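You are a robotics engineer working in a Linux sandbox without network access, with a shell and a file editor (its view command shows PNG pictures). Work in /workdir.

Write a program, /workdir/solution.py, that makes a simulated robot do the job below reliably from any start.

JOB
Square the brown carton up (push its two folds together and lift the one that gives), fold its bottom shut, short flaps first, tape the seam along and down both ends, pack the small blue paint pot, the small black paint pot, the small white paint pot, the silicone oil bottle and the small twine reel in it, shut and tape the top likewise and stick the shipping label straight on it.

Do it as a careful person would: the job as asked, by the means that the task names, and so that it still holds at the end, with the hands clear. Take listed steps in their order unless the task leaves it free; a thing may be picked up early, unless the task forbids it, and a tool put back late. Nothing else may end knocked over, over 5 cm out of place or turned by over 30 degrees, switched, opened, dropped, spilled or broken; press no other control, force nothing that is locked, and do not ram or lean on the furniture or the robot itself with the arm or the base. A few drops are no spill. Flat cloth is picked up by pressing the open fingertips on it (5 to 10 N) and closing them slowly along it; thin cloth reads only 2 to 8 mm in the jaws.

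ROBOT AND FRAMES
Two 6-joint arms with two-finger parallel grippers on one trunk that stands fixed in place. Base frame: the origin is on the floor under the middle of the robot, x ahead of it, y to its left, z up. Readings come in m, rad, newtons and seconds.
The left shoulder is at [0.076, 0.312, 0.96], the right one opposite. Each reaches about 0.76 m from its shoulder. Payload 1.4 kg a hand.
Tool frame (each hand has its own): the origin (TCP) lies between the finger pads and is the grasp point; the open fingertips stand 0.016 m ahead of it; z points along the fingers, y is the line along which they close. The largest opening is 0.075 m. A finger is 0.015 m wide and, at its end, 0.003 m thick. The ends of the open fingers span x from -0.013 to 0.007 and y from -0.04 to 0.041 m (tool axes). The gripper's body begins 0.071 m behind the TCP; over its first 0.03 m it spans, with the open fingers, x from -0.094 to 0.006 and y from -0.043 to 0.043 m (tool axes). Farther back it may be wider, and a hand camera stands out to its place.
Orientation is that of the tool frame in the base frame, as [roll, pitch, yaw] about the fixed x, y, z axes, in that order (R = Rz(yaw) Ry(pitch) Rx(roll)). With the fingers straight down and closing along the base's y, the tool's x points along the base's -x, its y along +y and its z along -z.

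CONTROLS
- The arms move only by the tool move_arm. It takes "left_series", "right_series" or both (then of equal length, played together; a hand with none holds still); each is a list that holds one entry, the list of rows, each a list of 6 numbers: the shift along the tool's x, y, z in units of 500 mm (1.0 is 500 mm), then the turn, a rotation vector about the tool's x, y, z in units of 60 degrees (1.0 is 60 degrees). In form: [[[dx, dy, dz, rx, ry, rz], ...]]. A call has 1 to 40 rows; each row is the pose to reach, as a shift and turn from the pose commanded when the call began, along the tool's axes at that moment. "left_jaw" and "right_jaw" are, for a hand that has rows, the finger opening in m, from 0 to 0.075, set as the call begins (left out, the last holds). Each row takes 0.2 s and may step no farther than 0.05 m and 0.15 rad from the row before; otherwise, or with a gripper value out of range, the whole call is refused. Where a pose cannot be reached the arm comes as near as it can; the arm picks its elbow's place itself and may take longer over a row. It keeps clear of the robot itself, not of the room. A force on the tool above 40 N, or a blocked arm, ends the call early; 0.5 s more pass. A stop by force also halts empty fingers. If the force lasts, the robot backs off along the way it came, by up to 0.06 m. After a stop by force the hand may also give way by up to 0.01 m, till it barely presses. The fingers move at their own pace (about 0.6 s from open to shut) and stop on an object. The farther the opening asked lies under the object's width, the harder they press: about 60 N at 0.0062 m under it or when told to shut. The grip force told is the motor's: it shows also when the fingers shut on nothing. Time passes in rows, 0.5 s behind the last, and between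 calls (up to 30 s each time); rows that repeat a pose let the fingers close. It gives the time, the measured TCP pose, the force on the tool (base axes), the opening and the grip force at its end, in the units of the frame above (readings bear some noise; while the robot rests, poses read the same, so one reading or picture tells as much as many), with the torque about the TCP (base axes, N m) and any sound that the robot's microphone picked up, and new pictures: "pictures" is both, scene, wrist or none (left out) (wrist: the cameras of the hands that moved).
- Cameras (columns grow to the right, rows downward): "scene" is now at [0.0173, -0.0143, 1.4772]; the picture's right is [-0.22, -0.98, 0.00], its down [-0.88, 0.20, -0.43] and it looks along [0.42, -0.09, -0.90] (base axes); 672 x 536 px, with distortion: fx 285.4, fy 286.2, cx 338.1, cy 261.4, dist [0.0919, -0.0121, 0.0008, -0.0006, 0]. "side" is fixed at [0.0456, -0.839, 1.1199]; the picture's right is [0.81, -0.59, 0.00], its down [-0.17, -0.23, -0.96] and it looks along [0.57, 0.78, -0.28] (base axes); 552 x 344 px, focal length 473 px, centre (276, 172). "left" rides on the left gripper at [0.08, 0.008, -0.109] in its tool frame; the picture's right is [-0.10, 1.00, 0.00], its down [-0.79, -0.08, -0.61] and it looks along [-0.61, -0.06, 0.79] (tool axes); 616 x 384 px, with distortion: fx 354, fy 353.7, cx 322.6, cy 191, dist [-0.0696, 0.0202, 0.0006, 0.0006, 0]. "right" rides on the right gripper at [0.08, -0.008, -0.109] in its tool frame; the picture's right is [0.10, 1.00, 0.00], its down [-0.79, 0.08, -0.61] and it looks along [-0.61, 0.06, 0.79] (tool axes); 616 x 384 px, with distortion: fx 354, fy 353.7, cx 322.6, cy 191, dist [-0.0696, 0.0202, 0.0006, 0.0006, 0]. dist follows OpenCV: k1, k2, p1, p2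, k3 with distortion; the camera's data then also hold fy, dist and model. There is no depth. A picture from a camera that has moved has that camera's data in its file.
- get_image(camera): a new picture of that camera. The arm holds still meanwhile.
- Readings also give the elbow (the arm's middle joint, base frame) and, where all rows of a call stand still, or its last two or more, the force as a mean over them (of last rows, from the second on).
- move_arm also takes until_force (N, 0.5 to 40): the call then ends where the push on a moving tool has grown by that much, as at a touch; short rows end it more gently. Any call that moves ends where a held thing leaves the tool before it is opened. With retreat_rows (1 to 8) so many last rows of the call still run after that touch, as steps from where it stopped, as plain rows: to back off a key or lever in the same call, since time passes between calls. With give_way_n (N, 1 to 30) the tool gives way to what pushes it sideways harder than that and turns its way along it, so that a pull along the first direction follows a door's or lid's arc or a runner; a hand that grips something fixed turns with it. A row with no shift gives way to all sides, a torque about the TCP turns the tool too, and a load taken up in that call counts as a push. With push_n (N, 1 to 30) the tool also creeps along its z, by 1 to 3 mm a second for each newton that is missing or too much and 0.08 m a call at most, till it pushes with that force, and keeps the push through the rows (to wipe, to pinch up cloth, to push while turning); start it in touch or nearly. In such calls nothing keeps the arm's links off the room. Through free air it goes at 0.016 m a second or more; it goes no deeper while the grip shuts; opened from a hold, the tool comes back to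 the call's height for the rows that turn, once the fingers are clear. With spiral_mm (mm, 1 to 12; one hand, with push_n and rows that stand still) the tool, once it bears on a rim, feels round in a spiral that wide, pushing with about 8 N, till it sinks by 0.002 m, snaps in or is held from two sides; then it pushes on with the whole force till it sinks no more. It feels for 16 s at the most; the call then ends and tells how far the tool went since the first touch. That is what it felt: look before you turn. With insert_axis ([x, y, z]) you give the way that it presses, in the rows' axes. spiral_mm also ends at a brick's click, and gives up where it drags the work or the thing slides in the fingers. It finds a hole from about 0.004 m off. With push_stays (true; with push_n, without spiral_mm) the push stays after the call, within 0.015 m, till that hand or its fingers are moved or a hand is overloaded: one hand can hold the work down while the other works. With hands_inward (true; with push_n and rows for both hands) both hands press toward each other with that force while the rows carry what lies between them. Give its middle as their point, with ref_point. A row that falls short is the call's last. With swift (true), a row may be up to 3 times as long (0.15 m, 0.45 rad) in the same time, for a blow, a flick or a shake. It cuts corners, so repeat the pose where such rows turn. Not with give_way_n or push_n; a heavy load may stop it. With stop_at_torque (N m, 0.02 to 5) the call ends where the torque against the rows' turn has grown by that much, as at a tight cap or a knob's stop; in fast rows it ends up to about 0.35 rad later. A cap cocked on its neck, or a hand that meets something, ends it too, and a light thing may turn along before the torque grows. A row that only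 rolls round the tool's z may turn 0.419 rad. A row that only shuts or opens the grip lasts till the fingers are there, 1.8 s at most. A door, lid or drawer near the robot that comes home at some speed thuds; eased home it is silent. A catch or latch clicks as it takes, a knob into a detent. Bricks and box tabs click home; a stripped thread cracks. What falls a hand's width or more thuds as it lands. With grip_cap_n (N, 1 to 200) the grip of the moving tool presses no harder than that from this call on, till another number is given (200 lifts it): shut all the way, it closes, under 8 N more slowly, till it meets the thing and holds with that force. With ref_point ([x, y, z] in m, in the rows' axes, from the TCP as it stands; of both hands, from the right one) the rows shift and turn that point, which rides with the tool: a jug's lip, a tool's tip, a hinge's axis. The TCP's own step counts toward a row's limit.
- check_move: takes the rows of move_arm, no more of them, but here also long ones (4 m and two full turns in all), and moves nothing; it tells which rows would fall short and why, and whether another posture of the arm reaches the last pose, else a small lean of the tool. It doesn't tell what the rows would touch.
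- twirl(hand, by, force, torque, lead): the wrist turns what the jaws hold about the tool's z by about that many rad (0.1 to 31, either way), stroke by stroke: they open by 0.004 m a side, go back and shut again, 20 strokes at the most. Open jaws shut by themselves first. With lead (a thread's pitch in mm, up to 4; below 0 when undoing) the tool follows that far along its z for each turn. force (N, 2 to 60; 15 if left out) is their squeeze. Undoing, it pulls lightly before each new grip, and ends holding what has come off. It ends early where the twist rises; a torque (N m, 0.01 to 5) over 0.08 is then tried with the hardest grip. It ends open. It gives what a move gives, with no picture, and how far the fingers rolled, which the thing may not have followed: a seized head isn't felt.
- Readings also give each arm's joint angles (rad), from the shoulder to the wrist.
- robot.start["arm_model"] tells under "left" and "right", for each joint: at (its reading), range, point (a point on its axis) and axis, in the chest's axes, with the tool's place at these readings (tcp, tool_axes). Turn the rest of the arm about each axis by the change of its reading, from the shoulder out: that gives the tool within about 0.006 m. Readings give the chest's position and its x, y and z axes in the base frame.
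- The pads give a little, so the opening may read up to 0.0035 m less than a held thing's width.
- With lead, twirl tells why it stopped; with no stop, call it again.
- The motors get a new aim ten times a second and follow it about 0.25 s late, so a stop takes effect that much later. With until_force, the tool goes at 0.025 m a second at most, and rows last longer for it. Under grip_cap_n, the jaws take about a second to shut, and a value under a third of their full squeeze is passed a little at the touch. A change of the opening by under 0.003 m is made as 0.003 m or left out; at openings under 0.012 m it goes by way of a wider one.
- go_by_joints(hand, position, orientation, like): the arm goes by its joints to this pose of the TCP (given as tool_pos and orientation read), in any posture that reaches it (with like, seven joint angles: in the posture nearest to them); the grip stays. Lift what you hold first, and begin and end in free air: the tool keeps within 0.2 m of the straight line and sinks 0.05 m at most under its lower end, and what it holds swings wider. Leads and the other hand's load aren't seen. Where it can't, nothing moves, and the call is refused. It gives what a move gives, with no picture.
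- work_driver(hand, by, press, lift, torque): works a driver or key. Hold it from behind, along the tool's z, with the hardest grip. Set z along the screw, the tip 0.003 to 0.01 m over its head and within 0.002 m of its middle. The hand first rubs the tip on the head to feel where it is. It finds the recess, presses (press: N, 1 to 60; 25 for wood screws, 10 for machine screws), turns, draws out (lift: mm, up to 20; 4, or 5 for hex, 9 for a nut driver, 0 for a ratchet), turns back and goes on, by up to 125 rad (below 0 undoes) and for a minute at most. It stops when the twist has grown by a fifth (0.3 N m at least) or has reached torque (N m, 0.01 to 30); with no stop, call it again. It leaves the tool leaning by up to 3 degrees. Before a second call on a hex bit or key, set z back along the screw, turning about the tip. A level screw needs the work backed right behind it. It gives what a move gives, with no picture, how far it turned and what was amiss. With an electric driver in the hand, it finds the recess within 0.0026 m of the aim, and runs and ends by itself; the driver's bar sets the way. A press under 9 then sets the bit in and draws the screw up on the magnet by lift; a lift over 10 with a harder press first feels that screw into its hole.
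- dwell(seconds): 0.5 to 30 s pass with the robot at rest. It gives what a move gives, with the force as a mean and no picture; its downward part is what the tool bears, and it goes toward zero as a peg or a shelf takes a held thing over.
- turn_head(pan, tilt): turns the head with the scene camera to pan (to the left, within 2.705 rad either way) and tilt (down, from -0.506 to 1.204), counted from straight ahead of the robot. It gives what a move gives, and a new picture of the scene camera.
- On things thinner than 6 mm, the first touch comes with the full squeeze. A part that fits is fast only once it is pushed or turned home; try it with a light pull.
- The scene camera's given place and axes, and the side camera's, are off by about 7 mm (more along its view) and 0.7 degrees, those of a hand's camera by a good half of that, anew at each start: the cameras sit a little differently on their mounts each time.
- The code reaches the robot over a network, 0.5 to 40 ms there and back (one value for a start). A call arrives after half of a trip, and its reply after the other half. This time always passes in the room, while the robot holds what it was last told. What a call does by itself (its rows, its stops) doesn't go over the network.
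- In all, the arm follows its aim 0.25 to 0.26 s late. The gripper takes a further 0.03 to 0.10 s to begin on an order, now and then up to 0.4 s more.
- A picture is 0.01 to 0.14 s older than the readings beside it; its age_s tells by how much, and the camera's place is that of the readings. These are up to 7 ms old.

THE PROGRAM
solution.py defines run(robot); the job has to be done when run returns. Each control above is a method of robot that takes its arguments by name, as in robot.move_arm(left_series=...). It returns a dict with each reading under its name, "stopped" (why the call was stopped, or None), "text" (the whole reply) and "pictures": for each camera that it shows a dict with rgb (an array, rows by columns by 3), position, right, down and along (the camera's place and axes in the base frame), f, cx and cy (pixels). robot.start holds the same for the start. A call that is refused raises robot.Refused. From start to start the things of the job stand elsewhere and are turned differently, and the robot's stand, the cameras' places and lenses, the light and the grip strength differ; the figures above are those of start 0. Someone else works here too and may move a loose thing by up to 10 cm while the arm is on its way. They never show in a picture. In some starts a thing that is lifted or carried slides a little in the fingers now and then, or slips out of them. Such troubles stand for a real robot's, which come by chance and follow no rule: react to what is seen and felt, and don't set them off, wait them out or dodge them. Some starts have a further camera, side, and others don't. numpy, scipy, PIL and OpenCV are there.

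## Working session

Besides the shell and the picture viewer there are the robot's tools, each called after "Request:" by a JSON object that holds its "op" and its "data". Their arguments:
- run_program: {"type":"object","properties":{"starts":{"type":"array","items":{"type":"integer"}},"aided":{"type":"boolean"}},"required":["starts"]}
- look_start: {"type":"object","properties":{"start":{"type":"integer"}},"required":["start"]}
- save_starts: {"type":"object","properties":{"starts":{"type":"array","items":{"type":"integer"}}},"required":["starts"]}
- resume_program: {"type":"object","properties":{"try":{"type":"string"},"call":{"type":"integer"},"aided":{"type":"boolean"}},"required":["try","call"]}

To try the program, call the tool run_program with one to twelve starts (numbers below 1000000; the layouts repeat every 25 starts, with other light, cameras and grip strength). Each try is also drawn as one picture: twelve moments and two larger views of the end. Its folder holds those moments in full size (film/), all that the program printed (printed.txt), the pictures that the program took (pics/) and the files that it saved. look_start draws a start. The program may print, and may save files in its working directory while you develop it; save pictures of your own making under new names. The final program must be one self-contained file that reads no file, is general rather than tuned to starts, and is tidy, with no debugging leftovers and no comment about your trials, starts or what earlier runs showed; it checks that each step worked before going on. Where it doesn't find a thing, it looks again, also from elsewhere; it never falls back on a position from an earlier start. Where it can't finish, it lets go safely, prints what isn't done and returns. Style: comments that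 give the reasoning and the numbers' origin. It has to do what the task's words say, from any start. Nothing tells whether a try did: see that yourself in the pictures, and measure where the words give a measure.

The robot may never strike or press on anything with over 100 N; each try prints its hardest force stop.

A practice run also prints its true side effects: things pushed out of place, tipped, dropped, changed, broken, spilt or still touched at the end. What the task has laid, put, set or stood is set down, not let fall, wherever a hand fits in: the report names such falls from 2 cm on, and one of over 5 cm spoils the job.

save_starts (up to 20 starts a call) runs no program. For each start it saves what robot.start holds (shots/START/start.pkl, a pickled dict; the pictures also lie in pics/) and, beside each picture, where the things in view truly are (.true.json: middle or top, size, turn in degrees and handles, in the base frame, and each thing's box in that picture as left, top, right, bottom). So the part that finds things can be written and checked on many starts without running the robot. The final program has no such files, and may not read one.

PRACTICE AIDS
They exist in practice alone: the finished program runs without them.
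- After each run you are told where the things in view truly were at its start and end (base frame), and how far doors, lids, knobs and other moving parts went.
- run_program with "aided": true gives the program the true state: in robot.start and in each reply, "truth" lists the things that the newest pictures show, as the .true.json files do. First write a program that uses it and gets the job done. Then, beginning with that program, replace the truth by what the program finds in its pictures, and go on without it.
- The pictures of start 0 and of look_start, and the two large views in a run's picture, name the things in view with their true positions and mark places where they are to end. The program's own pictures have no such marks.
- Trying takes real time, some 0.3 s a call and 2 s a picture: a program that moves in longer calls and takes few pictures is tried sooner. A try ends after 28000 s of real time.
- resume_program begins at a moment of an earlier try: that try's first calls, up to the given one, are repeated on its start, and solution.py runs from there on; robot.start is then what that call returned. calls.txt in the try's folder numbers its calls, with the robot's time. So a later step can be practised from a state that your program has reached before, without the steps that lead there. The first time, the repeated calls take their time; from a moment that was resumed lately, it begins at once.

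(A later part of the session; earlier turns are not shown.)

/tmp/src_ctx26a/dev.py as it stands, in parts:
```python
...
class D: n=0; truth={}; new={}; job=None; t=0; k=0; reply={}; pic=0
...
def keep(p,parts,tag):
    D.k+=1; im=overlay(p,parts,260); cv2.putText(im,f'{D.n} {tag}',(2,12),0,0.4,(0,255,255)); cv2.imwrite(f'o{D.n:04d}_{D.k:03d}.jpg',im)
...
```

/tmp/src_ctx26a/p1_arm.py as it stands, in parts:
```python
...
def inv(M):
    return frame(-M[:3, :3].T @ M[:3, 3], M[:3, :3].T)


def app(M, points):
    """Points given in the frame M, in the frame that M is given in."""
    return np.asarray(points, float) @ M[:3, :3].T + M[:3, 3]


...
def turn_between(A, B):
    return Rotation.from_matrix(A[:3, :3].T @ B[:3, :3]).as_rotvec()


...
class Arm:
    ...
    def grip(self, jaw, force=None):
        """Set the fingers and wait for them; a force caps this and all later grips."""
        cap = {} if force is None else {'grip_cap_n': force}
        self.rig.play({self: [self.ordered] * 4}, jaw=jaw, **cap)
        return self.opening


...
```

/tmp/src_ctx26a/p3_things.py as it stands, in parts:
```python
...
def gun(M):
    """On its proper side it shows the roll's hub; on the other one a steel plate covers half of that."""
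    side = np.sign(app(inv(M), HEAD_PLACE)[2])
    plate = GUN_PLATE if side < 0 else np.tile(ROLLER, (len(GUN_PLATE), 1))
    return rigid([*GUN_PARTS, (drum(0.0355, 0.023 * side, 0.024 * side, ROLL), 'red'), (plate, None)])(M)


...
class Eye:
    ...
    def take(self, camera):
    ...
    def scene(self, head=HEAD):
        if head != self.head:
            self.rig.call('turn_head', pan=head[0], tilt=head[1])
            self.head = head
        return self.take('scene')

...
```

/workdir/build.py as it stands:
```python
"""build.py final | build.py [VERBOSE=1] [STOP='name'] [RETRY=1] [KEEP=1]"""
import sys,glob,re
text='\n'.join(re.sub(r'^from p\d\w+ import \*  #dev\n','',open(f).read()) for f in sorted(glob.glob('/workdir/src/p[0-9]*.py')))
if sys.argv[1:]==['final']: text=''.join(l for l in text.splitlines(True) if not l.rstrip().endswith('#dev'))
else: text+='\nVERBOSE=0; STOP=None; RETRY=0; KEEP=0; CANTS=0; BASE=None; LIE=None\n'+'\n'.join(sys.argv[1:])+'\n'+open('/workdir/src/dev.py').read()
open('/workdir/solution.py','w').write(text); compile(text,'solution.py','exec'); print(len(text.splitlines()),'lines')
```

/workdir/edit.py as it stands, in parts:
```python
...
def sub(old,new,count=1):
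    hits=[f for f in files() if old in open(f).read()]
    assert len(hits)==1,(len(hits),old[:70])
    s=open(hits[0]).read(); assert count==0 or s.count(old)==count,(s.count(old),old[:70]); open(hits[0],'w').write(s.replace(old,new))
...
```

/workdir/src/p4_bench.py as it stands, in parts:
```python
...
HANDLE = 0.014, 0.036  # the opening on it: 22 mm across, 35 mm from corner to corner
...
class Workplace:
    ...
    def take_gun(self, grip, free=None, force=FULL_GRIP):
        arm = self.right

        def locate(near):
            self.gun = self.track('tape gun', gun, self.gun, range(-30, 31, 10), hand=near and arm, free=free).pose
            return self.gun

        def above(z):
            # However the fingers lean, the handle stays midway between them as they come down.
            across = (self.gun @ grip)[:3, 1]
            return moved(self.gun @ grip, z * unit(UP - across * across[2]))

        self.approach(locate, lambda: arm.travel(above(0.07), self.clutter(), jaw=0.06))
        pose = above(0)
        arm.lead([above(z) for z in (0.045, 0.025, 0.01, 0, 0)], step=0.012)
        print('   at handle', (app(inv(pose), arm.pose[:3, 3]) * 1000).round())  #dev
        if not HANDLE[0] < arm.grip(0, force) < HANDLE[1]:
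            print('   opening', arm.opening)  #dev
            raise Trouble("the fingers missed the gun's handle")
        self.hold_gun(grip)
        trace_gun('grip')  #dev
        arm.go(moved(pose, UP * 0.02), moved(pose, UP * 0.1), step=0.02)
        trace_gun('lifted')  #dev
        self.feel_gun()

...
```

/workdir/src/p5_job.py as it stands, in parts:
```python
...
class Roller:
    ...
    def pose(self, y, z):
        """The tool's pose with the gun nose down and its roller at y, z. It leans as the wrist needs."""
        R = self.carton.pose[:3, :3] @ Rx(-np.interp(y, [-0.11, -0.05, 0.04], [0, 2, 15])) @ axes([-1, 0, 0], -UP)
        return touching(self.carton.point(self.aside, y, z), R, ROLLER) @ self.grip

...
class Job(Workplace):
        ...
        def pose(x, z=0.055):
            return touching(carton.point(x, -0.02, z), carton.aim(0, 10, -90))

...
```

View /workdir/v/m.png

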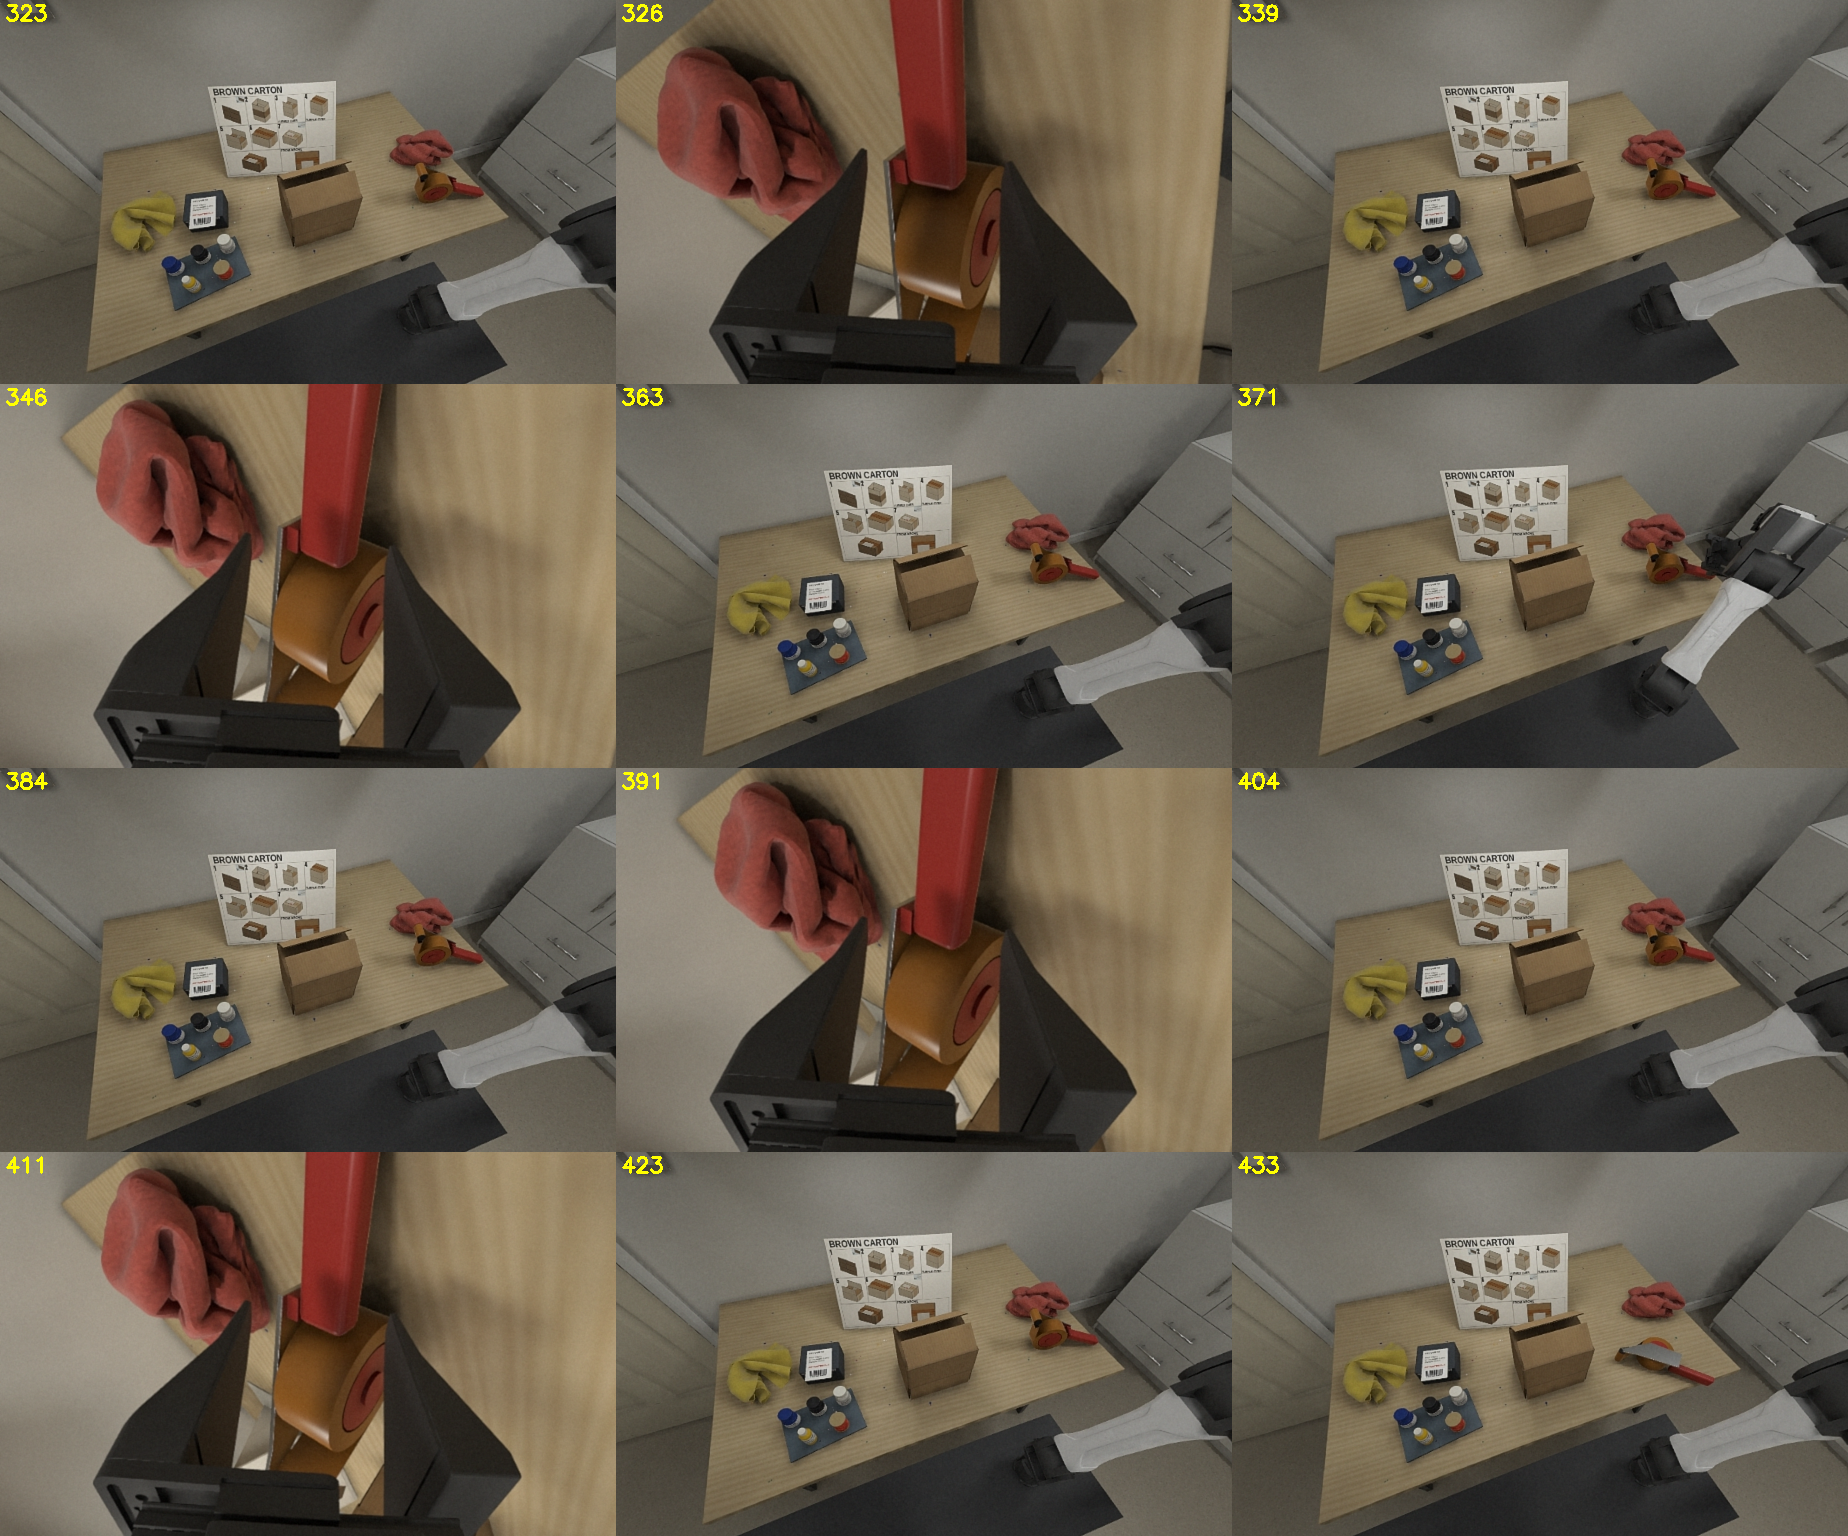

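```bash
cd /workdir && sed -n 149,270p src/p5_job.py
```

```text
    def carry_gun(self, place):
        """One move toward a place; where the wrist cannot turn the gun that far, it is laid down part turned."""
        roll = max((0, 180, 90, -90), key=lambda roll: self.gun[2, :3] @ Rx(roll)[:, 2])
        # A gun that stands is set down leaning by 45 degrees, well past its balance, to settle on its proper side.
        over, down = frame(R=Rx(roll)), {0: frame(), 180: OVER, 90: frame(UP * 0.045, Rx(-45)),
                                         -90: frame(UP * 0.02, Rx(45))}[roll]
        goals = [place] + [self.gun_home @ frame(ROLL, Rz(by)) @ frame(-ROLL) for by in range(-120, 121, 30)]

        def taking(grip, lean):
            # A lean across the fingers gains reach; as they shut, the handle rocks into line with them.
            return over @ frame(UP * abs(lean) / 7000, Rx(lean)) @ grip

        def poses(grip, lean, goal):
            return [moved(pose, UP * z) for pose in (self.gun @ taking(grip, lean), goal @ down @ over @ grip)
                    for z in (0, 0.07)]

        def cost(grip, lean, goal):
            return abs(lean) / 100 + apart(goal, place) + np.linalg.norm(turn_between(goal, place)) / 10

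        # Where it stands, the backs of the fingers would shut on its steel plate, so they take it farther back.
        grips = [frame([-0.022 * (abs(roll) == 90), 0, 0]) @ grip for grip in PLAIN_GRIPS] + TURNED_GRIPS
        grip, lean, goal = self.right.choose(
            itertools.product(grips, (0, 12, -12, 24, -24, 35, -35), goals),
            lambda way: poses(*way), self.clutter('gun', 'handle'), cost=lambda way: cost(*way))[0]
        print('   carry', roll, lean, np.round(grip[0, [0, 2]], 2), goal[:2, 3], round(yaw_of(goal)), np.round(self.right.chosen, 2))  #dev
        if self.gun_is_far() and (abs(lean) > 12 or spare(self.right.solve(poses(grip, lean, goal)[:2])).min() < 0.02):
            return self.draw_gun_near()
        self.take_gun(taking(grip, lean))
        self.hold_gun(over @ grip)
        self.put_gun(goal @ down)

    def gun_is_far(self):
        """Whether its roll lies clearly farther from the shoulder than where it was found."""
        shoulder = SHOULDER * [1, -1, 1]
        now, home = (np.linalg.norm((app(pose, ROLL) - shoulder)[:2]) for pose in (self.gun, self.gun_home))
        return now > min(home + 0.04, 0.52)

    def draw_gun_near(self):
        """Slide the gun up to 0.12 m nearer, with the fingertips pressed on its roll, over its centre of gravity."""
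        arm, top = self.right, app(self.gun, ROLL) + UP * (0.025 if abs(self.gun[2, 2]) > 0.5 else 0.053)
        way = [max(self.edge + 0.13, 0.4), -0.56, top[2]] - top
        way *= min(1, 0.12 / np.linalg.norm(way))

        def fingers(tilt, shift):
            return touching(top + shift, aim(arm.heading(top), tilt), HEEL)

        tilt = arm.choose((15, 25, 35, 45), lambda tilt: [fingers(tilt, UP * 0.05), fingers(tilt, way)],
                          cost=lambda tilt: tilt / 1000)[0]
        print('   draw', tilt, way.round(3), np.round(arm.chosen, 2))  #dev
        arm.travel(fingers(tilt, UP * 0.05), self.clutter(), 0.045)
        arm.lead([fingers(tilt, UP * z) for z in (0.03, 0.012, 0)])
        # The bench's friction is half of the push and of the gun's weight.
        push = 6 * unit(way) - 9 * UP
        arm.go(fingers(tilt, ZERO), push=-9 * UP, part=HEEL, step=0.01)
        arm.go(fingers(tilt, way), push=push, part=HEEL, step=0.012)
        print('   drawn', (app(arm.pose, HEEL) - top).round(3))  #dev
        arm.go(arm.pose, moved(arm.pose, UP * 0.06), step=0.015)
        self.gun = moved(self.gun, way)

    def turn_gun_over(self):
        """Hang the gun by its handle's end, so loosely that it swivels, and lay it down the other way.

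        Returns False if the hand cannot do that where the gun lies.
        """
        arm, start, end = self.right, self.gun @ OVER, -0.038

        def way_up(side, tilt, back, by):
            # It is 0.284 m from there to the nose, which drags over the bench.
            hanging = moved(start @ frame([0.15, 0, 0], Rz(by)) @ handle_grip(side, 40, 0, 0.26),
                            Rz(arm.heading(start[:3, 3])) @ [-back, 0, 0])
            return [start @ handle_grip(side, tilt, end), start @ handle_grip(side, tilt, end, 0.1), hanging]

        def way_down(side, place, tilt):
            return [place @ handle_grip(side, lean, end + ahead, up)
                    for lean, ahead, up in ((40, 0.1, 0.25), (40, 0.02, 0.11), (tilt, 0, 0.04), (tilt, 0, 0))]

        up, merit = arm.choose(itertools.product((-1, 1), (0, 12, 24, -12, -24), (0, 0.05, 0.1), range(-40, 41, 20)),
                               lambda way: way_up(*way),
                               cost=lambda way: abs(way[1]) / 1000 + way[2] / 2 + abs(way[3]) / 1000)
        print('   up', up, round(merit, 2), np.round(arm.chosen, 2))  #dev
        if merit < -0.25:
            return False
        places = [self.gun_home @ frame(ROLL, Rz(by)) @ frame(-ROLL) for by in range(-30, 91, 15)]
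        down = arm.choose(itertools.product([-up[0]], places, (12, 24)), lambda way: way_down(*way),
                          self.clutter('gun', 'handle'), cost=lambda way: apart(way[1], self.gun_home) / 2)[0]
        print('   down', down[1][:2, 3], round(yaw_of(down[1])), down[2], np.round(arm.chosen, 2))  #dev
        if not hasattr(arm.rig.robot, 'move_arm'): return way_up(*up), way_down(*down)  #dev
        self.take_gun(inv(self.gun) @ way_up(*up)[0], force=LOOSE)
        arm.load = Load(weight=GUN_WEIGHT)
        arm.go(way_up(*up)[-1], step=0.015)
        trace_gun('hanging')  #dev
        # Held fast, it swings through with the hand, till its nose points down at the other side.
        arm.grip(0, FULL_GRIP)
        arm.travel(way_down(*down)[0], self.clutter())
        trace_gun('swung')  #dev
        self.feel_gun()
        arm.go(way_down(*down)[1], step=0.015)
        trace_gun('touched')  #dev
        arm.grip(0, LOOSE)
        arm.load, self.grip, self.gun = Load(), None, down[1]
        arm.lead(way_down(*down)[2:], step=0.012)
        trace_gun('down')  #dev
        arm.grip(0.06)
        arm.go(moved(arm.pose, UP * 0.09))
        return True

    def move_gun(self, place):
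        for moves in itertools.count():
            self.park()
            self.locate_gun()
            if apart(self.gun, place) < 0.025 and np.linalg.norm(turn_between(self.gun, place)) < np.radians(8):
                return
            if moves == 5:
                raise Trouble('the gun does not get to its place')
            if self.gun[2, 2] > -0.5:
                self.carry_gun(place)
            elif not self.turn_gun_over():
                self.carry_gun(self.gun_home)

    def put_gun_back(self):
        self.move_gun(self.gun_home)
```

View /workdir/runs/147_start207/film.png

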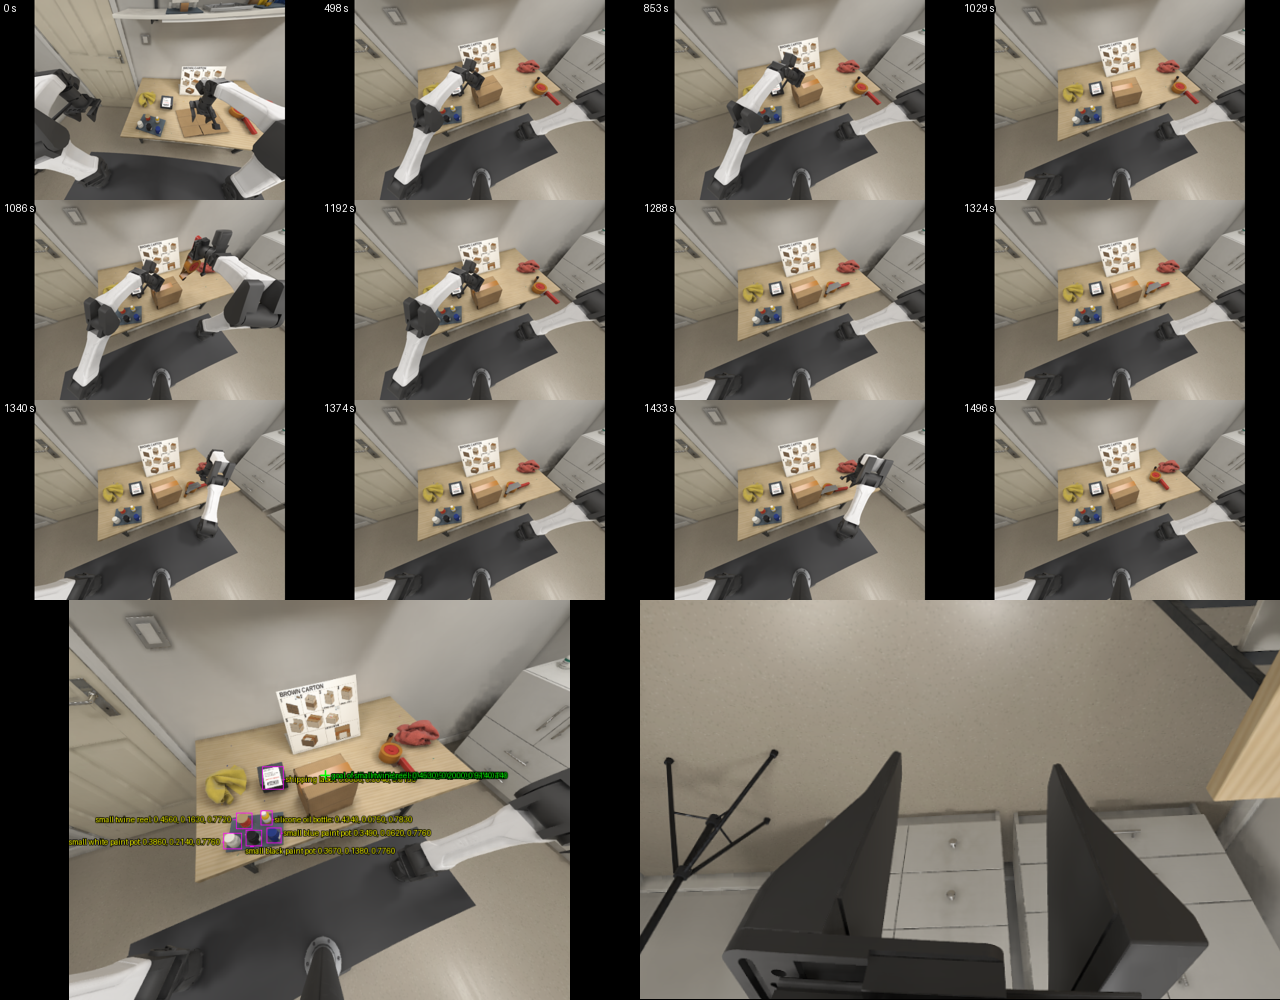

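View /workdir/runs/147_start214/film.png

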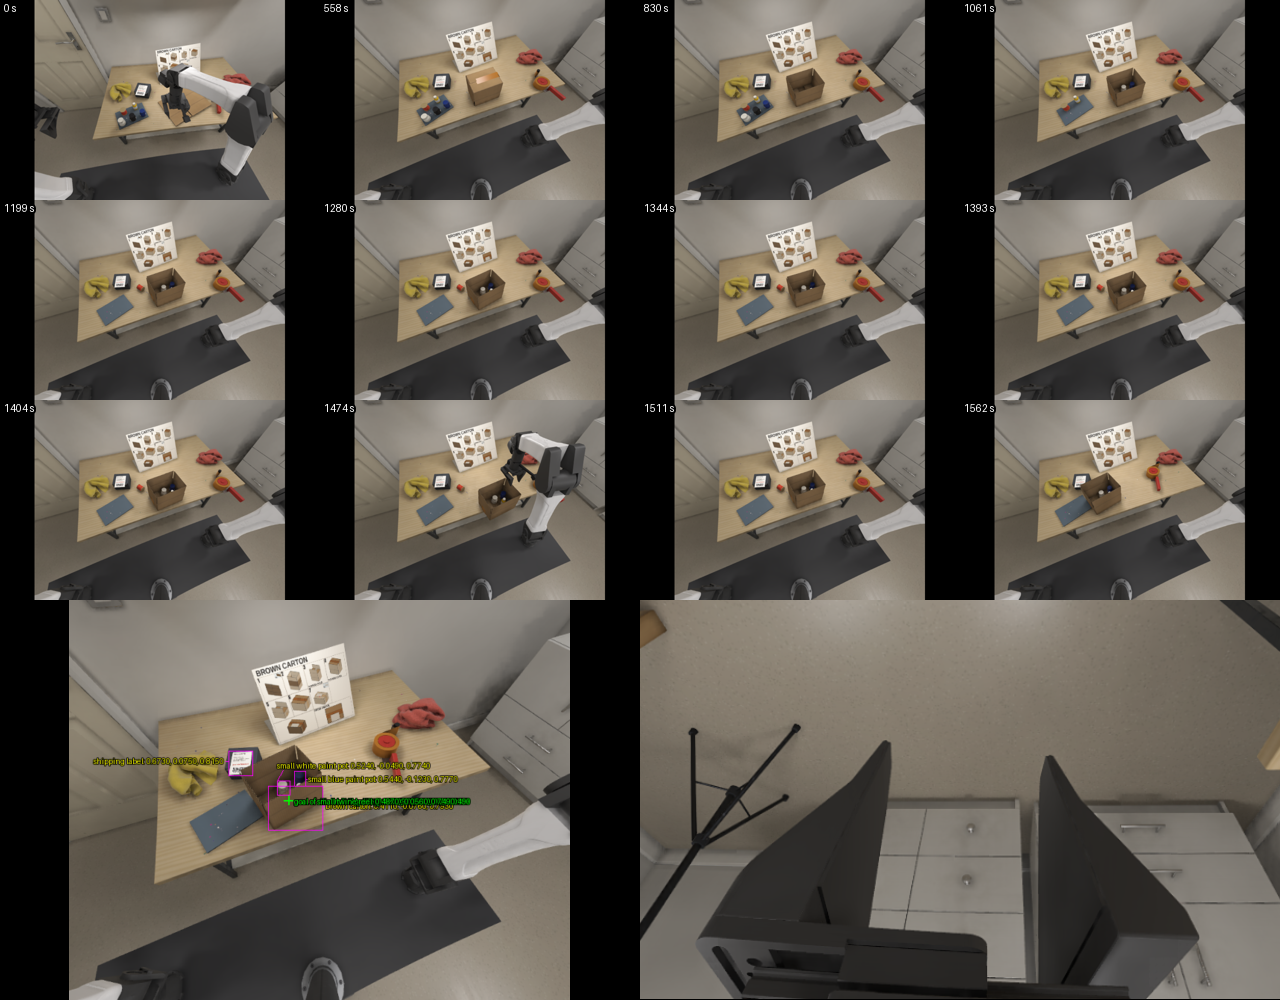

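```bash
cd /workdir && grep -n "    def " src/p5_job.py | awk -F'[:( ]+' '{printf "%s:%s ", $1,$3}'; echo; awk '/def make_way|def pack_item|def item_grips|def stand_item|def grasps/{p=1} p' src/p5_job.py | head -0; sed -n 1160,1260p src/p5_job.py
```

```text
26:__init__ 30:pose 36:place 39:move 56:climb 79:run 88:__init__ 99:lean_at_fold 117:make_room 124:cost 149:carry_gun 157:taking 161:poses 165:cost 180:gun_is_far 186:draw_gun_near 192:fingers 208:turn_gun_over 215:way_up 221:way_down 255:move_gun 268:put_gun_back 271:slide_flat 275:fingers 301:push_folds 309:at_left 312:at_wall 318:hover 364:square_up 377:set_up 382:stand_up 390:pinch 397:way_in 402:way_up 408:way_over 437:hover_over 441:spread_near_flap 445:pose 455:pinch_flap 462:pinching 467:poses 487:release_flap 498:start_flap 507:crease_flap 511:shape 515:pressing 545:fold 559:hold_right_flap 563:poses 574:fold_near_flap 578:poses 601:fold_far_flap 609:fold_flaps 625:press_flaps 632:poses 653:hold_flaps 660:poses 690:tape_half 732:tape_fault 750:grasp 764:take_item 768:locate 776:hover 805:feel_item 809:let_go_item 814:set_down 821:free_places 831:carrying_cost 835:stand_item 842:holding 845:poses 863:relay 876:fetch_item 895:pack 903:holding 910:way_in 931:take_label 935:locate 939:pinch 958:stick_label 962:laying 965:dabbing 968:dab 996:check_label 1005:wring 1013:hands 1027:start 1030:hover 1054:drag 1060:pinching 1064:cost 1081:place_carton 1101:turn_round 1105:lay_down 1114:poses 1121:lean 1135:hover 1154:turn_over 1166:steps 1167:shut 1182:back_off 1192:let_go 1194:put_away 1214:take_stock 1226:attempt 
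            self.stand_up()
            self.see_which_way_up()
        if self.carton is None or self.carton.rim != UPRIGHT:
            raise Trouble('the carton has not come upright')
        self.turning = False

    def steps(self):
        def shut(end):
            return [(f'fold the {end} flaps', self.fold_flaps),
                    (f'tape the first half of the {end} seam', self.tape_half),
                    (f'turn the carton round for the rest of the {end} seam', self.turn_round),
                    (f'tape the second half of the {end} seam', self.tape_half)]

        return [('find the things', self.survey), ('make room', self.make_room),
                ('square the carton up', self.square_up), ('stand it up', self.set_up),
                *shut('bottom'), ('turn the carton over', self.turn_over),
                *[(f'pack the {item.name}', lambda item=item: self.pack(item)) for item in ITEMS],
                *shut('top'), ('stick the label on', self.stick_label),
                ('get the label straight', self.check_label), ('put the tape gun back', self.put_gun_back)]

    # ----- When a step does not come off -----

    def back_off(self, arm):
        """Take the strain off a hand, and draw it away from what it works on."""
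        self.rig.play({arm: [arm.angles + arm.give(arm.angles)]})
        if arm.load.weight:
            arm.go(moved(arm.pose, UP * np.clip(TABLE + 0.25 - arm.pose[2, 3], 0.02, 0.2)), step=0.02)
        elif apart(arm.pose, PARKED[arm.name]) > 0.06:
            if arm.squeeze > 0.7 and arm.opening > 0.001:
                arm.grip(min(arm.opening + 0.025, 0.075))
            arm.go(moved(arm.pose @ frame([0, 0, -0.04]), UP * 0.02), step=0.015)

    def let_go(self):
        """Bring the hands clear, and set down the gun or an item that they still hold."""
        def put_away(arm):
            if arm is self.right and self.grip is not None:
                if arm.opening > HANDLE[0]:
                    self.put_gun(self.gun)
                arm.load, self.grip = Load(), None
            elif self.in_hand and arm.load.weight:
                x, y, _ = np.abs(app(inv(self.carton.pose), arm.pose[:3, 3]))
                if arm.opening > self.in_hand.held / 2:
                    self.set_down(arm, self.taken_at)
                elif x < HALF_WIDTH - 0.025 and y < HALF_LENGTH - 0.025:
                    print(f'The {self.in_hand.name} has fallen into the carton.')
                    del self.items[self.in_hand]
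                arm.load, self.in_hand = Load(), None

        for move, arm in itertools.product((self.back_off, put_away, self.park), (self.right, self.left)):
            try:
                move(arm)
            except Trouble as why:
                print(f'While letting go: {why}.')

    def take_stock(self):
        """After a mishap the carton may stand or lie in another way than is thought."""
        if self.edge is None:
            return
        self.park()
        if self.turning:
            self.see_which_way_up()
        elif self.carton is None:
            self.see_open_carton()
        if self.carton is not None:
            self.see_flaps()

    def attempt(self, name, step):
        """Each step begins by looking at how things are, so it can simply be done again."""
        for self.misses in range(TRIES):
            try:
                if self.misses:
                    self.take_stock()
                step()
                return True
            except (Trouble, ValueError) as why:  # the latter from a fit that had nothing to go by
                print(f'Could not {name}: {why}.')
                print('FAILED', D.n, [f'{f.name}:{f.lineno}' for f in traceback.extract_tb(why.__traceback__)][1:])  #dev
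                if not RETRY: return False  #dev
                self.let_go()
        return False


def run(robot):
    job = Job(robot)
    steps = job.steps()
    for done, (name, step) in enumerate(steps):
        if not job.attempt(name, step):
            left_over = steps[done:-1]
            if job.gun_rest is not None and not job.attempt(*steps[-1]):
                left_over.append(steps[-1])
            print('Not done: ' + '; '.join(name for name, _ in left_over) + '.')
            return
    print('The job is done.')
```

```bash
cd /workdir && cat src/dev.py | head -120
```

```text
import sys,os,glob,pickle,traceback,time as _time
np.set_printoptions(precision=3,suppress=True,linewidth=220)
class D: n=0; truth={}; new={}; job=None; t=0; k=0; reply={}; pic=0
_call=Rig.call
def call(self,control,**a):
    D.n+=1; r=_call(self,control,**a); D.t=r.get('time',D.t); D.reply=r
    if control in('get_image','turn_head'): D.new={t['name']:t for t in r.get('truth') or []}; D.truth.update(D.new)
    for k in r:
        if k.startswith(('left hand','right hand')): print('    SHORT',D.n,k,str(r[k])[:200])
    if r.get('heard') and not set(str(r['heard']).replace(',',' ').split())<= {'rip'} and VERBOSE: print('    heard',D.n,r['heard'])
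    return r
Rig.call=call
def overlay(p,parts,out=200,zoom=1.5):
    uv=p.project(np.concatenate([a for a,_ in parts])).clip(-200,900); u,v=(uv.min(0)+uv.max(0))/2; k=out/max(np.ptp(uv,axis=0).max()*zoom,50)
    A=np.array([[k,0,out/2-k*u],[0,k,out/2-k*v]]); rgb=p.rgb[:,:,::-1].copy(); rgb[p.hidden]=rgb[p.hidden]//2+np.uint8([60,0,0]); im=cv2.warpAffine(rgb,A,(out,out),flags=cv2.INTER_CUBIC)
    for P,c in parts: cv2.polylines(im,[cv2.convexHull(((p.project(P)*k+A[:,2]).clip(-4000,4000)*16).astype(np.int32))],1,(0,255,0) if c else (255,0,255),1,16,4)
    return im
def keep(p,parts,tag):
    D.k+=1; im=overlay(p,parts,260); cv2.putText(im,f'{D.n} {tag}',(2,12),0,0.4,(0,255,255)); cv2.imwrite(f'o{D.n:04d}_{D.k:03d}.jpg',im)
def flaps():
    return ' '.join(f"{n.split()[2][0]}{n.split()[3][0]}={v['now']:.0f}" for n,v in sorted(D.new.items(),key=lambda x:x[0].split()[::-1]) if 'now' in v and abs(v['now'])>1 and n.split()[2:]not in(['back','wall'],['right','wall']))
def check(what,seen,p,model):
    M=seen.pose; e=''; t=D.new
    try:
        if 'carton' in what:
            c=D.job.carton
            if c is None: v=t['brown carton']; e=((M[:2,3]-v['centre'][:2])*1000).round(),round(wrapped(yaw_of(M)-v['yaw']-90,180))
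            else:
                P={n.split()[2]:np.array(v['pivot']) for n,v in t.items() if n.endswith('flap')}; a,b=('left','right') if 'left' in P and 'right' in P else ('front','back'); e=((M[:3,3]-(P[a]+P[b])/2)[:2]*1000).round()
        elif 'gun' in what: v=t['red tape gun']; e=((M[:3,3]-v['handles'][0])*1000).round(),round(wrapped(yaw_of(M)-v['yaw'],180))
        elif 'label' in what: v=t['shipping label']; e=((M[:3,3]-v['centre'])*1000).round(),round(wrapped(yaw_of(M)-v['yaw']-90,180))
        else: v=[x for n,x in t.items() if what in n][0]; e=((app(M,UP*0.03)[:2]-v['centre'][:2])*1000).round(),v['tilt'],*(['lying',round(np.degrees(np.arctan2(M[1,2],M[0,2]))),v['yaw']] if M[2,2]<0.5 else [])
    except (KeyError,IndexError): pass
    print(f'   {D.n} {"see" if seen.clear else "SURE" if seen.sure else "UNSURE"} {what}',M[:2,3],round(yaw_of(M)),*([seen.shape.round()] if len(seen.shape) else []),f'{seen.share:.2f} {seen.score:.2f} {seen.doubt[:2].max()*1000:.1f}','e',*(e if isinstance(e,tuple) else [e]),flaps() if 'carton' in what else '')
    keep(p,model(M,*seen.shape),what)
    if not seen.clear or KEEP: p.layers={}; pickle.dump((p.__dict__,what,M,seen.shape,t),open(f'see{D.n:04d}_{D.k:03d}.pkl','wb'))
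def check_held(x,share,pics,G,G0):
    v=D.truth.get('red tape gun'); print(f'   {D.n} held',(x[:3]*1000).round(),np.degrees(x[3:]).round(1),round(share,2),'roller moved',((app(G,ROLLER)-app(G0,ROLLER))*1000).round(),v and ('e',((G[:3,3]-v['handles'][0])*1000).round(),((app(G,[0.093,0.019,0])-v['centre'])*1000).round()))
    for p in pics: keep(p,gun(G),'held')
def trace(tag,C,look=True):
    if not VERBOSE: return
    j=D.job; s=''
    for a in j.rig.arms:
        if apart(a.pose,PARKED[a.name])>0.1: s+=f' {a.name[0]} {(app(inv(C)@a.pose,TIP)*1000).round()} o{a.opening*1000:.0f} F{np.round(D.reply.get(a.name+"_ft_force",ZERO))}'
    if look and VERBOSE>1:
        try: j.rig.call('get_image',camera='side')
        except Trouble: j.rig.call('get_image',camera='scene')
        s+=' '+flaps(); v=D.new.get('brown carton')
        if v and not('pack' in D.name or 'label' in D.name): s+=f" c{np.round(v['centre'],3)} t{v.get('tilt')}" 
    for n,v in D.new.items():
        if VERBOSE>1 and look and ('label' in n and 'label' in D.name or D.name[9:] in n and 'pack' in D.name): s+=f" {n[-3:]} {(app(inv(C),v['centre'])*1000).round()} t{v.get('tilt')} y{round(wrapped(v.get('yaw',0)-yaw_of(C),180))}"
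    print(f'    {D.n} {tag}{s}')
def pack_(o):
    if isinstance(o,Item): return ('Item',ITEMS.index(o))
    if isinstance(o,(Rig,Eye,Arm)): return ('skip',)
    if isinstance(o,dict): return ('dict',[(pack_(k),pack_(v)) for k,v in o.items()])
    if isinstance(o,list): return ('list',[pack_(v) for v in o])
    if type(o).__name__ in('Standing','Load'): return ('obj',type(o).__name__,pack_(o.__dict__))
    return ('v',o)
def unpack_(o):
    if o[0]=='Item': return ITEMS[o[1]]
    if o[0]=='dict': return {unpack_(k):unpack_(v) for k,v in o[1] if v[0]!='skip'}
    if o[0]=='list': return [unpack_(v) for v in o[1]]
    if o[0]=='obj': x=object.__new__(globals()[o[1]]); x.__dict__.update(unpack_(o[2])); return x
    return o[1]
def parts_(j): return [j,j.left,j.right,j.eye]
def save_ck(j):
    pickle.dump(dict(t=D.t,n=D.n,i=D.i,name=D.name,tool=list(j.right.reading[:3,3])+list(j.left.reading[:3,3]),state=[pack_(o.__dict__) for o in parts_(j)]),open(f'ck{D.n:04d}.pkl','wb'))
_place=Job.place_carton
def place_carton(self,*a):
    if getattr(D,'name',0): save_ck(self); print('   ck',D.n)
    return _place(self,*a)
Job.place_carton=place_carton
def run(robot):
    sys.stdout=open('out.txt','w',buffering=1); t=robot.start['time']; first=0; t0=_time.time()
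    if t>0:
        for f in sorted(glob.glob('/workdir/runs/*/ck*.pkl'))[::-1]:
            c=pickle.load(open(f,'rb'))
            if abs(c['t']-t)<0.3 and np.allclose(c['tool'],robot.start['right_tool_pos']+robot.start['left_tool_pos'],atol=0.0005): break
        else:
            if not BASE: print('NO CHECKPOINT'); return
            f=glob.glob('/workdir/runs/'+BASE)[0]; c=pickle.load(open(f,'rb')); c['loose']=1
        start=robot.start
        robot.start=dict(robot.start,pictures=pickle.load(open('/workdir/shots/0/start.pkl','rb'))['pictures'])
    j=D.job=Job(robot)
    if t>0:
        for o,s in zip(parts_(j),c['state']): o.__dict__.update(unpack_(s))
        names=[n for n,_ in j.steps()]; first=names.index(c['name']) if c['name'] in names else c['i']; D.n=c['n']; D.t=t; print('resumed',f)
        if 'loose' in c:
            j.eye.head=None
            for a in j.rig.arms: a.read(start); j.rig.order_anew(a,a.reading)
    for i,(name,step) in enumerate(j.steps()):
        if i<first: continue
        print(f'== {D.n} t{D.t:.0f} ({_time.time()-t0:.0f}s) {name}')
        D.i,D.name=i,name
        if i: save_ck(j)
        if STOP and name in STOP: break
        try:
            if not j.attempt(name,step): print('GAVE UP'); break
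        except Exception: print(traceback.format_exc()); break
    else: print(f'== {D.n} t{D.t:.0f} ({_time.time()-t0:.0f}s) DONE')
_send=Rig.send
def send(self,rows,jaw,options):
    r=_send(self,rows,jaw,options)
    for a,Q in rows.items():
        T=Posture(a.side,Q[-1]).tools[0]; d=apart(T,a.reading); e=Q[-1]-angles_for(a.side,a.reading)[0]
        if d>0.1 or r and 'blocked' in r: print(f'    DEV {D.n} {a.name} {d*1000:.0f}mm {np.degrees(np.linalg.norm(turn_between(T,a.reading))):.0f}deg',e.round(2),len(Q),'STOP' if r else '')
    return r
Rig.send=send
def trace_gun(tag):
    if VERBOSE<2: return
    j=D.job; j.rig.call('get_image',camera='scene'); v=D.new.get('red tape gun')
    if not v: j.rig.call('get_image',camera='right'); v=D.new.get('red tape gun')
    if v and tag in('hanging','swung','touched','down'):
        d=j.right.pose[:3,:3].T@(np.array(v['centre'])-v['handles'][0]); print('   gun',D.n,tag,v['handles'][0],v['centre'],'r',round(np.degrees(np.arctan2(d[0],d[2]))),'tcp',j.right.pose[:3,3],'o',round(j.right.opening*1000,1),'N',j.right.squeeze)
    elif v:
        G=inv(j.right.pose@inv(j.grip)); a,b=app(G,v['handles'][0]),app(G,v['centre']); print('   gun',D.n,tag,(a*1000).round(),(b*1000).round(),'droop',round(np.degrees(np.arctan2(a[2]-b[2],0.093)),1),'o',round(j.right.opening*1000,1),'N',j.right.squeeze,'t',round(D.t))
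def true_cant(tag):
    if not CANTS: return
    j=D.job; j.rig.call('get_image',camera='scene'); v=D.new.get('red tape gun')
```

```bash
cd /workdir && cat > /tmp/e.py <<'EOF'
from edit import *
sub("""        if not HANDLE[0] < arm.grip(0, force) < HANDLE[1]:
""","""        _b = inv(self.gun) @ arm.pose  #dev
        arm.grip(0, force); print('   GRIP', D.n, 'want', (grip[:3, 3] * 1000).round(), 'at', (_b[:3, 3] * 1000).round(), 'then', (app(inv(self.gun), arm.pose[:3, 3]) * 1000).round(), 'turn', np.degrees(turn_between(_b, grip)).round(), 'z', grip[:3, 2].round(2), 'x', grip[:3, 0].round(2), 'o', round(arm.opening * 1000, 1), arm.squeeze, 'F', D.reply.get('right_ft_force'))  #dev
        if not HANDLE[0] < arm.opening < HANDLE[1]: keep(self.eye.take('right'), gun(self.gun), 'missed'); keep(self.eye.scene(), gun(self.gun), 'missed')  #dev
        if not HANDLE[0] < arm.opening < HANDLE[1]:
""")
sub("""        _b = inv(self.gun) @ arm.pose  #dev
        arm.grip(0, force); print(""","""        _b = inv(self.gun) @ arm.pose  #dev
        arm.grip(0, force)
        print(""")
EOF
PYTHONPATH=. python /tmp/e.py && python build.py VERBOSE=1 RETRY=1 "STOP=('fold the top flaps',)" && sed -n 750,930p src/p5_job.py
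```

```text
3084 lines
    def grasp(self, arm, item, foot, tilts=None):
        """The best tool pose on the top of an item that stands at foot, and its merit."""
        top = foot[:3, 3] + UP * item.grip
        if arm is self.right:
            # A lean across the fingers gains reach; as they shut, the item rocks into line with them.
            options = [(Rz(heading) @ Rx(lean) @ PACKING_AIM, lean / 150)
                       for heading in range(-120, -14, 15) for lean in (0, 5, 10, 15)]
        else:
            options = [(aim(arm.heading(top) + aside, tilt), abs(aside) / 1000 + tilt / 1000)
                       for aside in range(-45, 46, 15) for tilt in tilts or (15, 25, 35)]
        (R, _), merit = arm.choose(options, lambda option: [frame(top + UP * z, option[0]) for z in (0, 0.05)],
                                   self.clutter(item), ITEM_JAW, cost=lambda option: option[1])
        return frame(top, R), merit

    def take_item(self, arm, item, grasp_of):
        """Take it with the tool pose that grasp_of gives for its place, and lift it."""
        stands = item.stands(self.items[item])

        def locate(near):
            # A lying item has just been examined, and is hardly in the slanting hand's view.
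            if near and stands:
                self.locate_item(item, arm)
                if not item.stands(self.items[item]):
                    raise Trouble(f'the {item.name} lies on its side')
            return self.items[item]

        def hover():
            # 20 mm toward the camera's side, so that it sees the whole item.
            arm.travel(moved(grasp_of(self.items[item]) @ frame([0.02, 0, 0]), UP * (0.05 if stands else 0.075)),
                       self.clutter(), ITEM_JAW)

        self.approach(locate, hover)
        grasp = grasp_of(self.items[item])
        if VERBOSE: print('   grasp', arm.name, np.round(arm.chosen, 3))  #dev
        arm.lead([moved(grasp, UP * z) for z in (0.04, 0.025, 0.01, 0, 0)], 6)
        trace('at', self.items[item])  #dev
        for _ in range(3):
            # A stretched arm's friction can leave it 15 mm off, and a lid is only 12 mm high.
            if abs(arm.pose[2, 3] - grasp[2, 3]) > 0.005:
                arm.lead([grasp], 12)
                trace('settled', self.items[item])  #dev
        if arm.grip(0, ITEM_GRIP) > item.held + 0.004 and stands:
            # Too deep: the fingertips are on its shoulder.
            arm.grip(0.06)
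            arm.lead([moved(grasp, UP * 0.006)] * 2, 6)
            arm.grip(0)
        if not item.held - 0.008 < arm.opening < item.width + 0.004:
            raise Trouble(f'the fingers missed the {item.name}')
        trace('grip', self.items[item])  #dev
        # One ball holds all of it that hangs below the fingers; each weighs under 1 N.
        arm.load = Load([*app(inv(grasp) @ self.items[item], UP * 0.02), 0.032], 0.6)
        self.in_hand, self.taken_at = item, grasp
        arm.go(moved(grasp, UP * 0.05), step=0.015)
        self.feel_item(arm)

    def feel_item(self, arm):
        if arm.opening < self.in_hand.held / 2:
            raise Trouble(f'the {self.in_hand.name} has slipped out of the fingers')

    def let_go_item(self, arm, jaw):
        self.feel_item(arm)
        self.in_hand, arm.load = None, Load()
        arm.grip(jaw)

    def set_down(self, arm, pose):
        """Set the held item down on the bench, with the tool at this pose."""
        arm.travel(moved(pose, UP * 0.04), self.clutter(self.in_hand))
        arm.lead([moved(pose, UP * z) for z in (0.02, 0.006, -0.002)], 5, step=0.012)
        self.let_go_item(arm, ITEM_JAW)
        arm.go(moved(pose, UP * 0.06), step=0.02)

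    def free_places(self):
        """Bare places on the bench or the mat that both hands reach."""
        picture = self.eye.scene()
        places = [ground(picture, x, y) for x in np.arange(self.edge + 0.04, 0.55, 0.015)
                  for y in np.arange(-0.15, 0.2, 0.015) if np.hypot(x - SHOULDER[0], y + SHOULDER[1]) < 0.56]
        places = [foot for foot, even in places if even > 0.8]
        if not places:
            raise Trouble('there is no free place between the hands')
        return places

    def carrying_cost(self, start, goal):
        """A long way is a risk, and so is a place from which a thing that falls would reach the floor."""
        return 0.2 * apart(start, goal) + 1.5 * max(0, self.edge + 0.11 - goal[0, 3])

    def stand_item(self, item):
        """Fingers that slant toward a lying item's foot take it across its middle, and turn it upright.

        If neither hand can slant that way, it is only laid down with its foot away from the hand.
        """
        start, places, boxes = self.items[item], self.free_places(), self.clutter(item)

        def holding(place, slant, side):
            return place @ touching(UP * item.height / 2, Ry(slant) @ axes([1, 0, 0], side * UP), PAD)

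        def poses(place, way):
            return [moved(holding(place, *way), UP * z) for z in (0, 0.05)]

        # With the camera underneath (side 1) the hand clears the bench up to 55 degrees, else up to 35.
        ways = {arm: arm.choose(((55, 1), (35, -1), (0, 1), (0, -1), (15, -1), (-15, 1)), lambda way: poses(start, way),
                                boxes, ITEM_JAW, cost=lambda way: 0.2 * (way[0] < 35)) for arm in self.rig.arms}
        arm = max(ways, key=lambda arm: ways[arm][1])
        way = ways[arm][0]
        goals = [foot @ frame(R=Rz(arm.heading(foot[:3, 3]) + by)) @ (item.lying if way[0] < 35 else frame())
                 for foot in places for by in range(-60, 61, 20)]
        goal, merit = arm.choose(goals, lambda goal: poses(goal, way), boxes, ITEM_JAW,
                                 cost=lambda goal: self.carrying_cost(start, goal))
        print('   stand', arm.name, way, round(ways[arm][1], 2), goal[:3, 3], round(merit, 2), np.round(arm.chosen, 3))  #dev
        self.take_item(arm, item, lambda place: holding(place, *way))
        self.set_down(arm, holding(goal, *way))
        self.items[item] = goal
        self.park(arm)

    def relay(self, item):
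        """The left hand brings an item to the free place at which the right one takes it best."""
        arm, start = self.left, self.items[item]
        goal = max(self.free_places(), key=lambda foot: sum(self.grasp(hand, item, foot)[1] for hand in self.rig.arms)
                   - self.carrying_cost(start, foot))
        tilts = max(([15], [25], [35]), key=lambda tilts: sum(self.grasp(arm, item, foot, tilts)[1]
                                                              for foot in (start, goal)))
        if VERBOSE: print('   relay', goal[:3, 3], round(self.edge, 3), tilts, [round(self.grasp(hand, item, goal)[1], 2) for hand in self.rig.arms])  #dev
        self.take_item(arm, item, lambda foot: self.grasp(arm, item, foot, tilts)[0])
        self.set_down(arm, self.grasp(arm, item, goal, tilts)[0])
        self.items[item] = goal
        self.park(arm)

    def fetch_item(self, item):
        """Get an item upright into the right hand."""
        picture = self.eye.scene()
        for each in self.items:
            if each is item and self.misses:
                self.examine(item)
            else:
                self.locate_item(each, picture=picture)
        for moves in itertools.count():
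            if item.stands(self.items[item]):
                break
            if moves == 3:
                raise Trouble(f'the {item.name} does not stay upright')
            self.stand_item(item)
            self.locate_item(item)
        if self.grasp(self.right, item, self.items[item])[1] < -0.2:
            self.relay(item)
        self.take_item(self.right, item, lambda foot: self.grasp(self.right, item, foot)[0])

    def pack(self, item):
        arm, carton = self.right, self.carton
        if item not in self.items:
            return
        self.place_carton(self.home, 0.035)
        self.fetch_item(item)
        x, y, lean = SLOTS[ITEMS.index(item)]

        def holding(share, z, pitch=0.0):
            """The tool pose with the item's lowest edge z above the floor, that far toward its place."""
            foot = [share * x, np.interp(share, [0, 0.7], [-0.045, y]),
                    2 * CARD + z + item.width / 2 * abs(np.sin(np.radians(share * lean)))]
            R = Rx(pitch) @ Ry(-share * lean) @ Rz(-90)
            return carton.pose @ frame(foot, R) @ frame(UP * item.grip, PACKING_AIM)

        def way_in():
            # In between the flaps, then aside while still above what is packed. There the hand
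            # stands upright for a while, so that the fingers' backs pass the left flap's edge.
            return [holding(0, 0.195), holding(0, 0.14), holding(0.4, 0.1, 9), holding(0.7, 0.075, 9),
                    holding(0.9, 0.04), holding(1, 0.008), holding(1, -0.001)]

        self.approach(lambda near: self.locate_carton(near, [self.left]) if near else carton.pose,
                      lambda: arm.travel(way_in()[0], self.clutter(item)))
        self.feel_item(arm)
        arm.lead(way_in(), 5)
        trace('in', carton.pose)  #dev
        self.feel_item(arm)
        if arm.pose[2, 3] > way_in()[-1][2, 3] + 0.018:
            raise Trouble(f"the {item.name} does not come down on the carton's floor")
        self.let_go_item(arm, item.held + 0.014)
        del self.items[item]
        arm.go(*way_in()[-3::-1], step=0.02)
        self.park()

    # ----- The label -----
```

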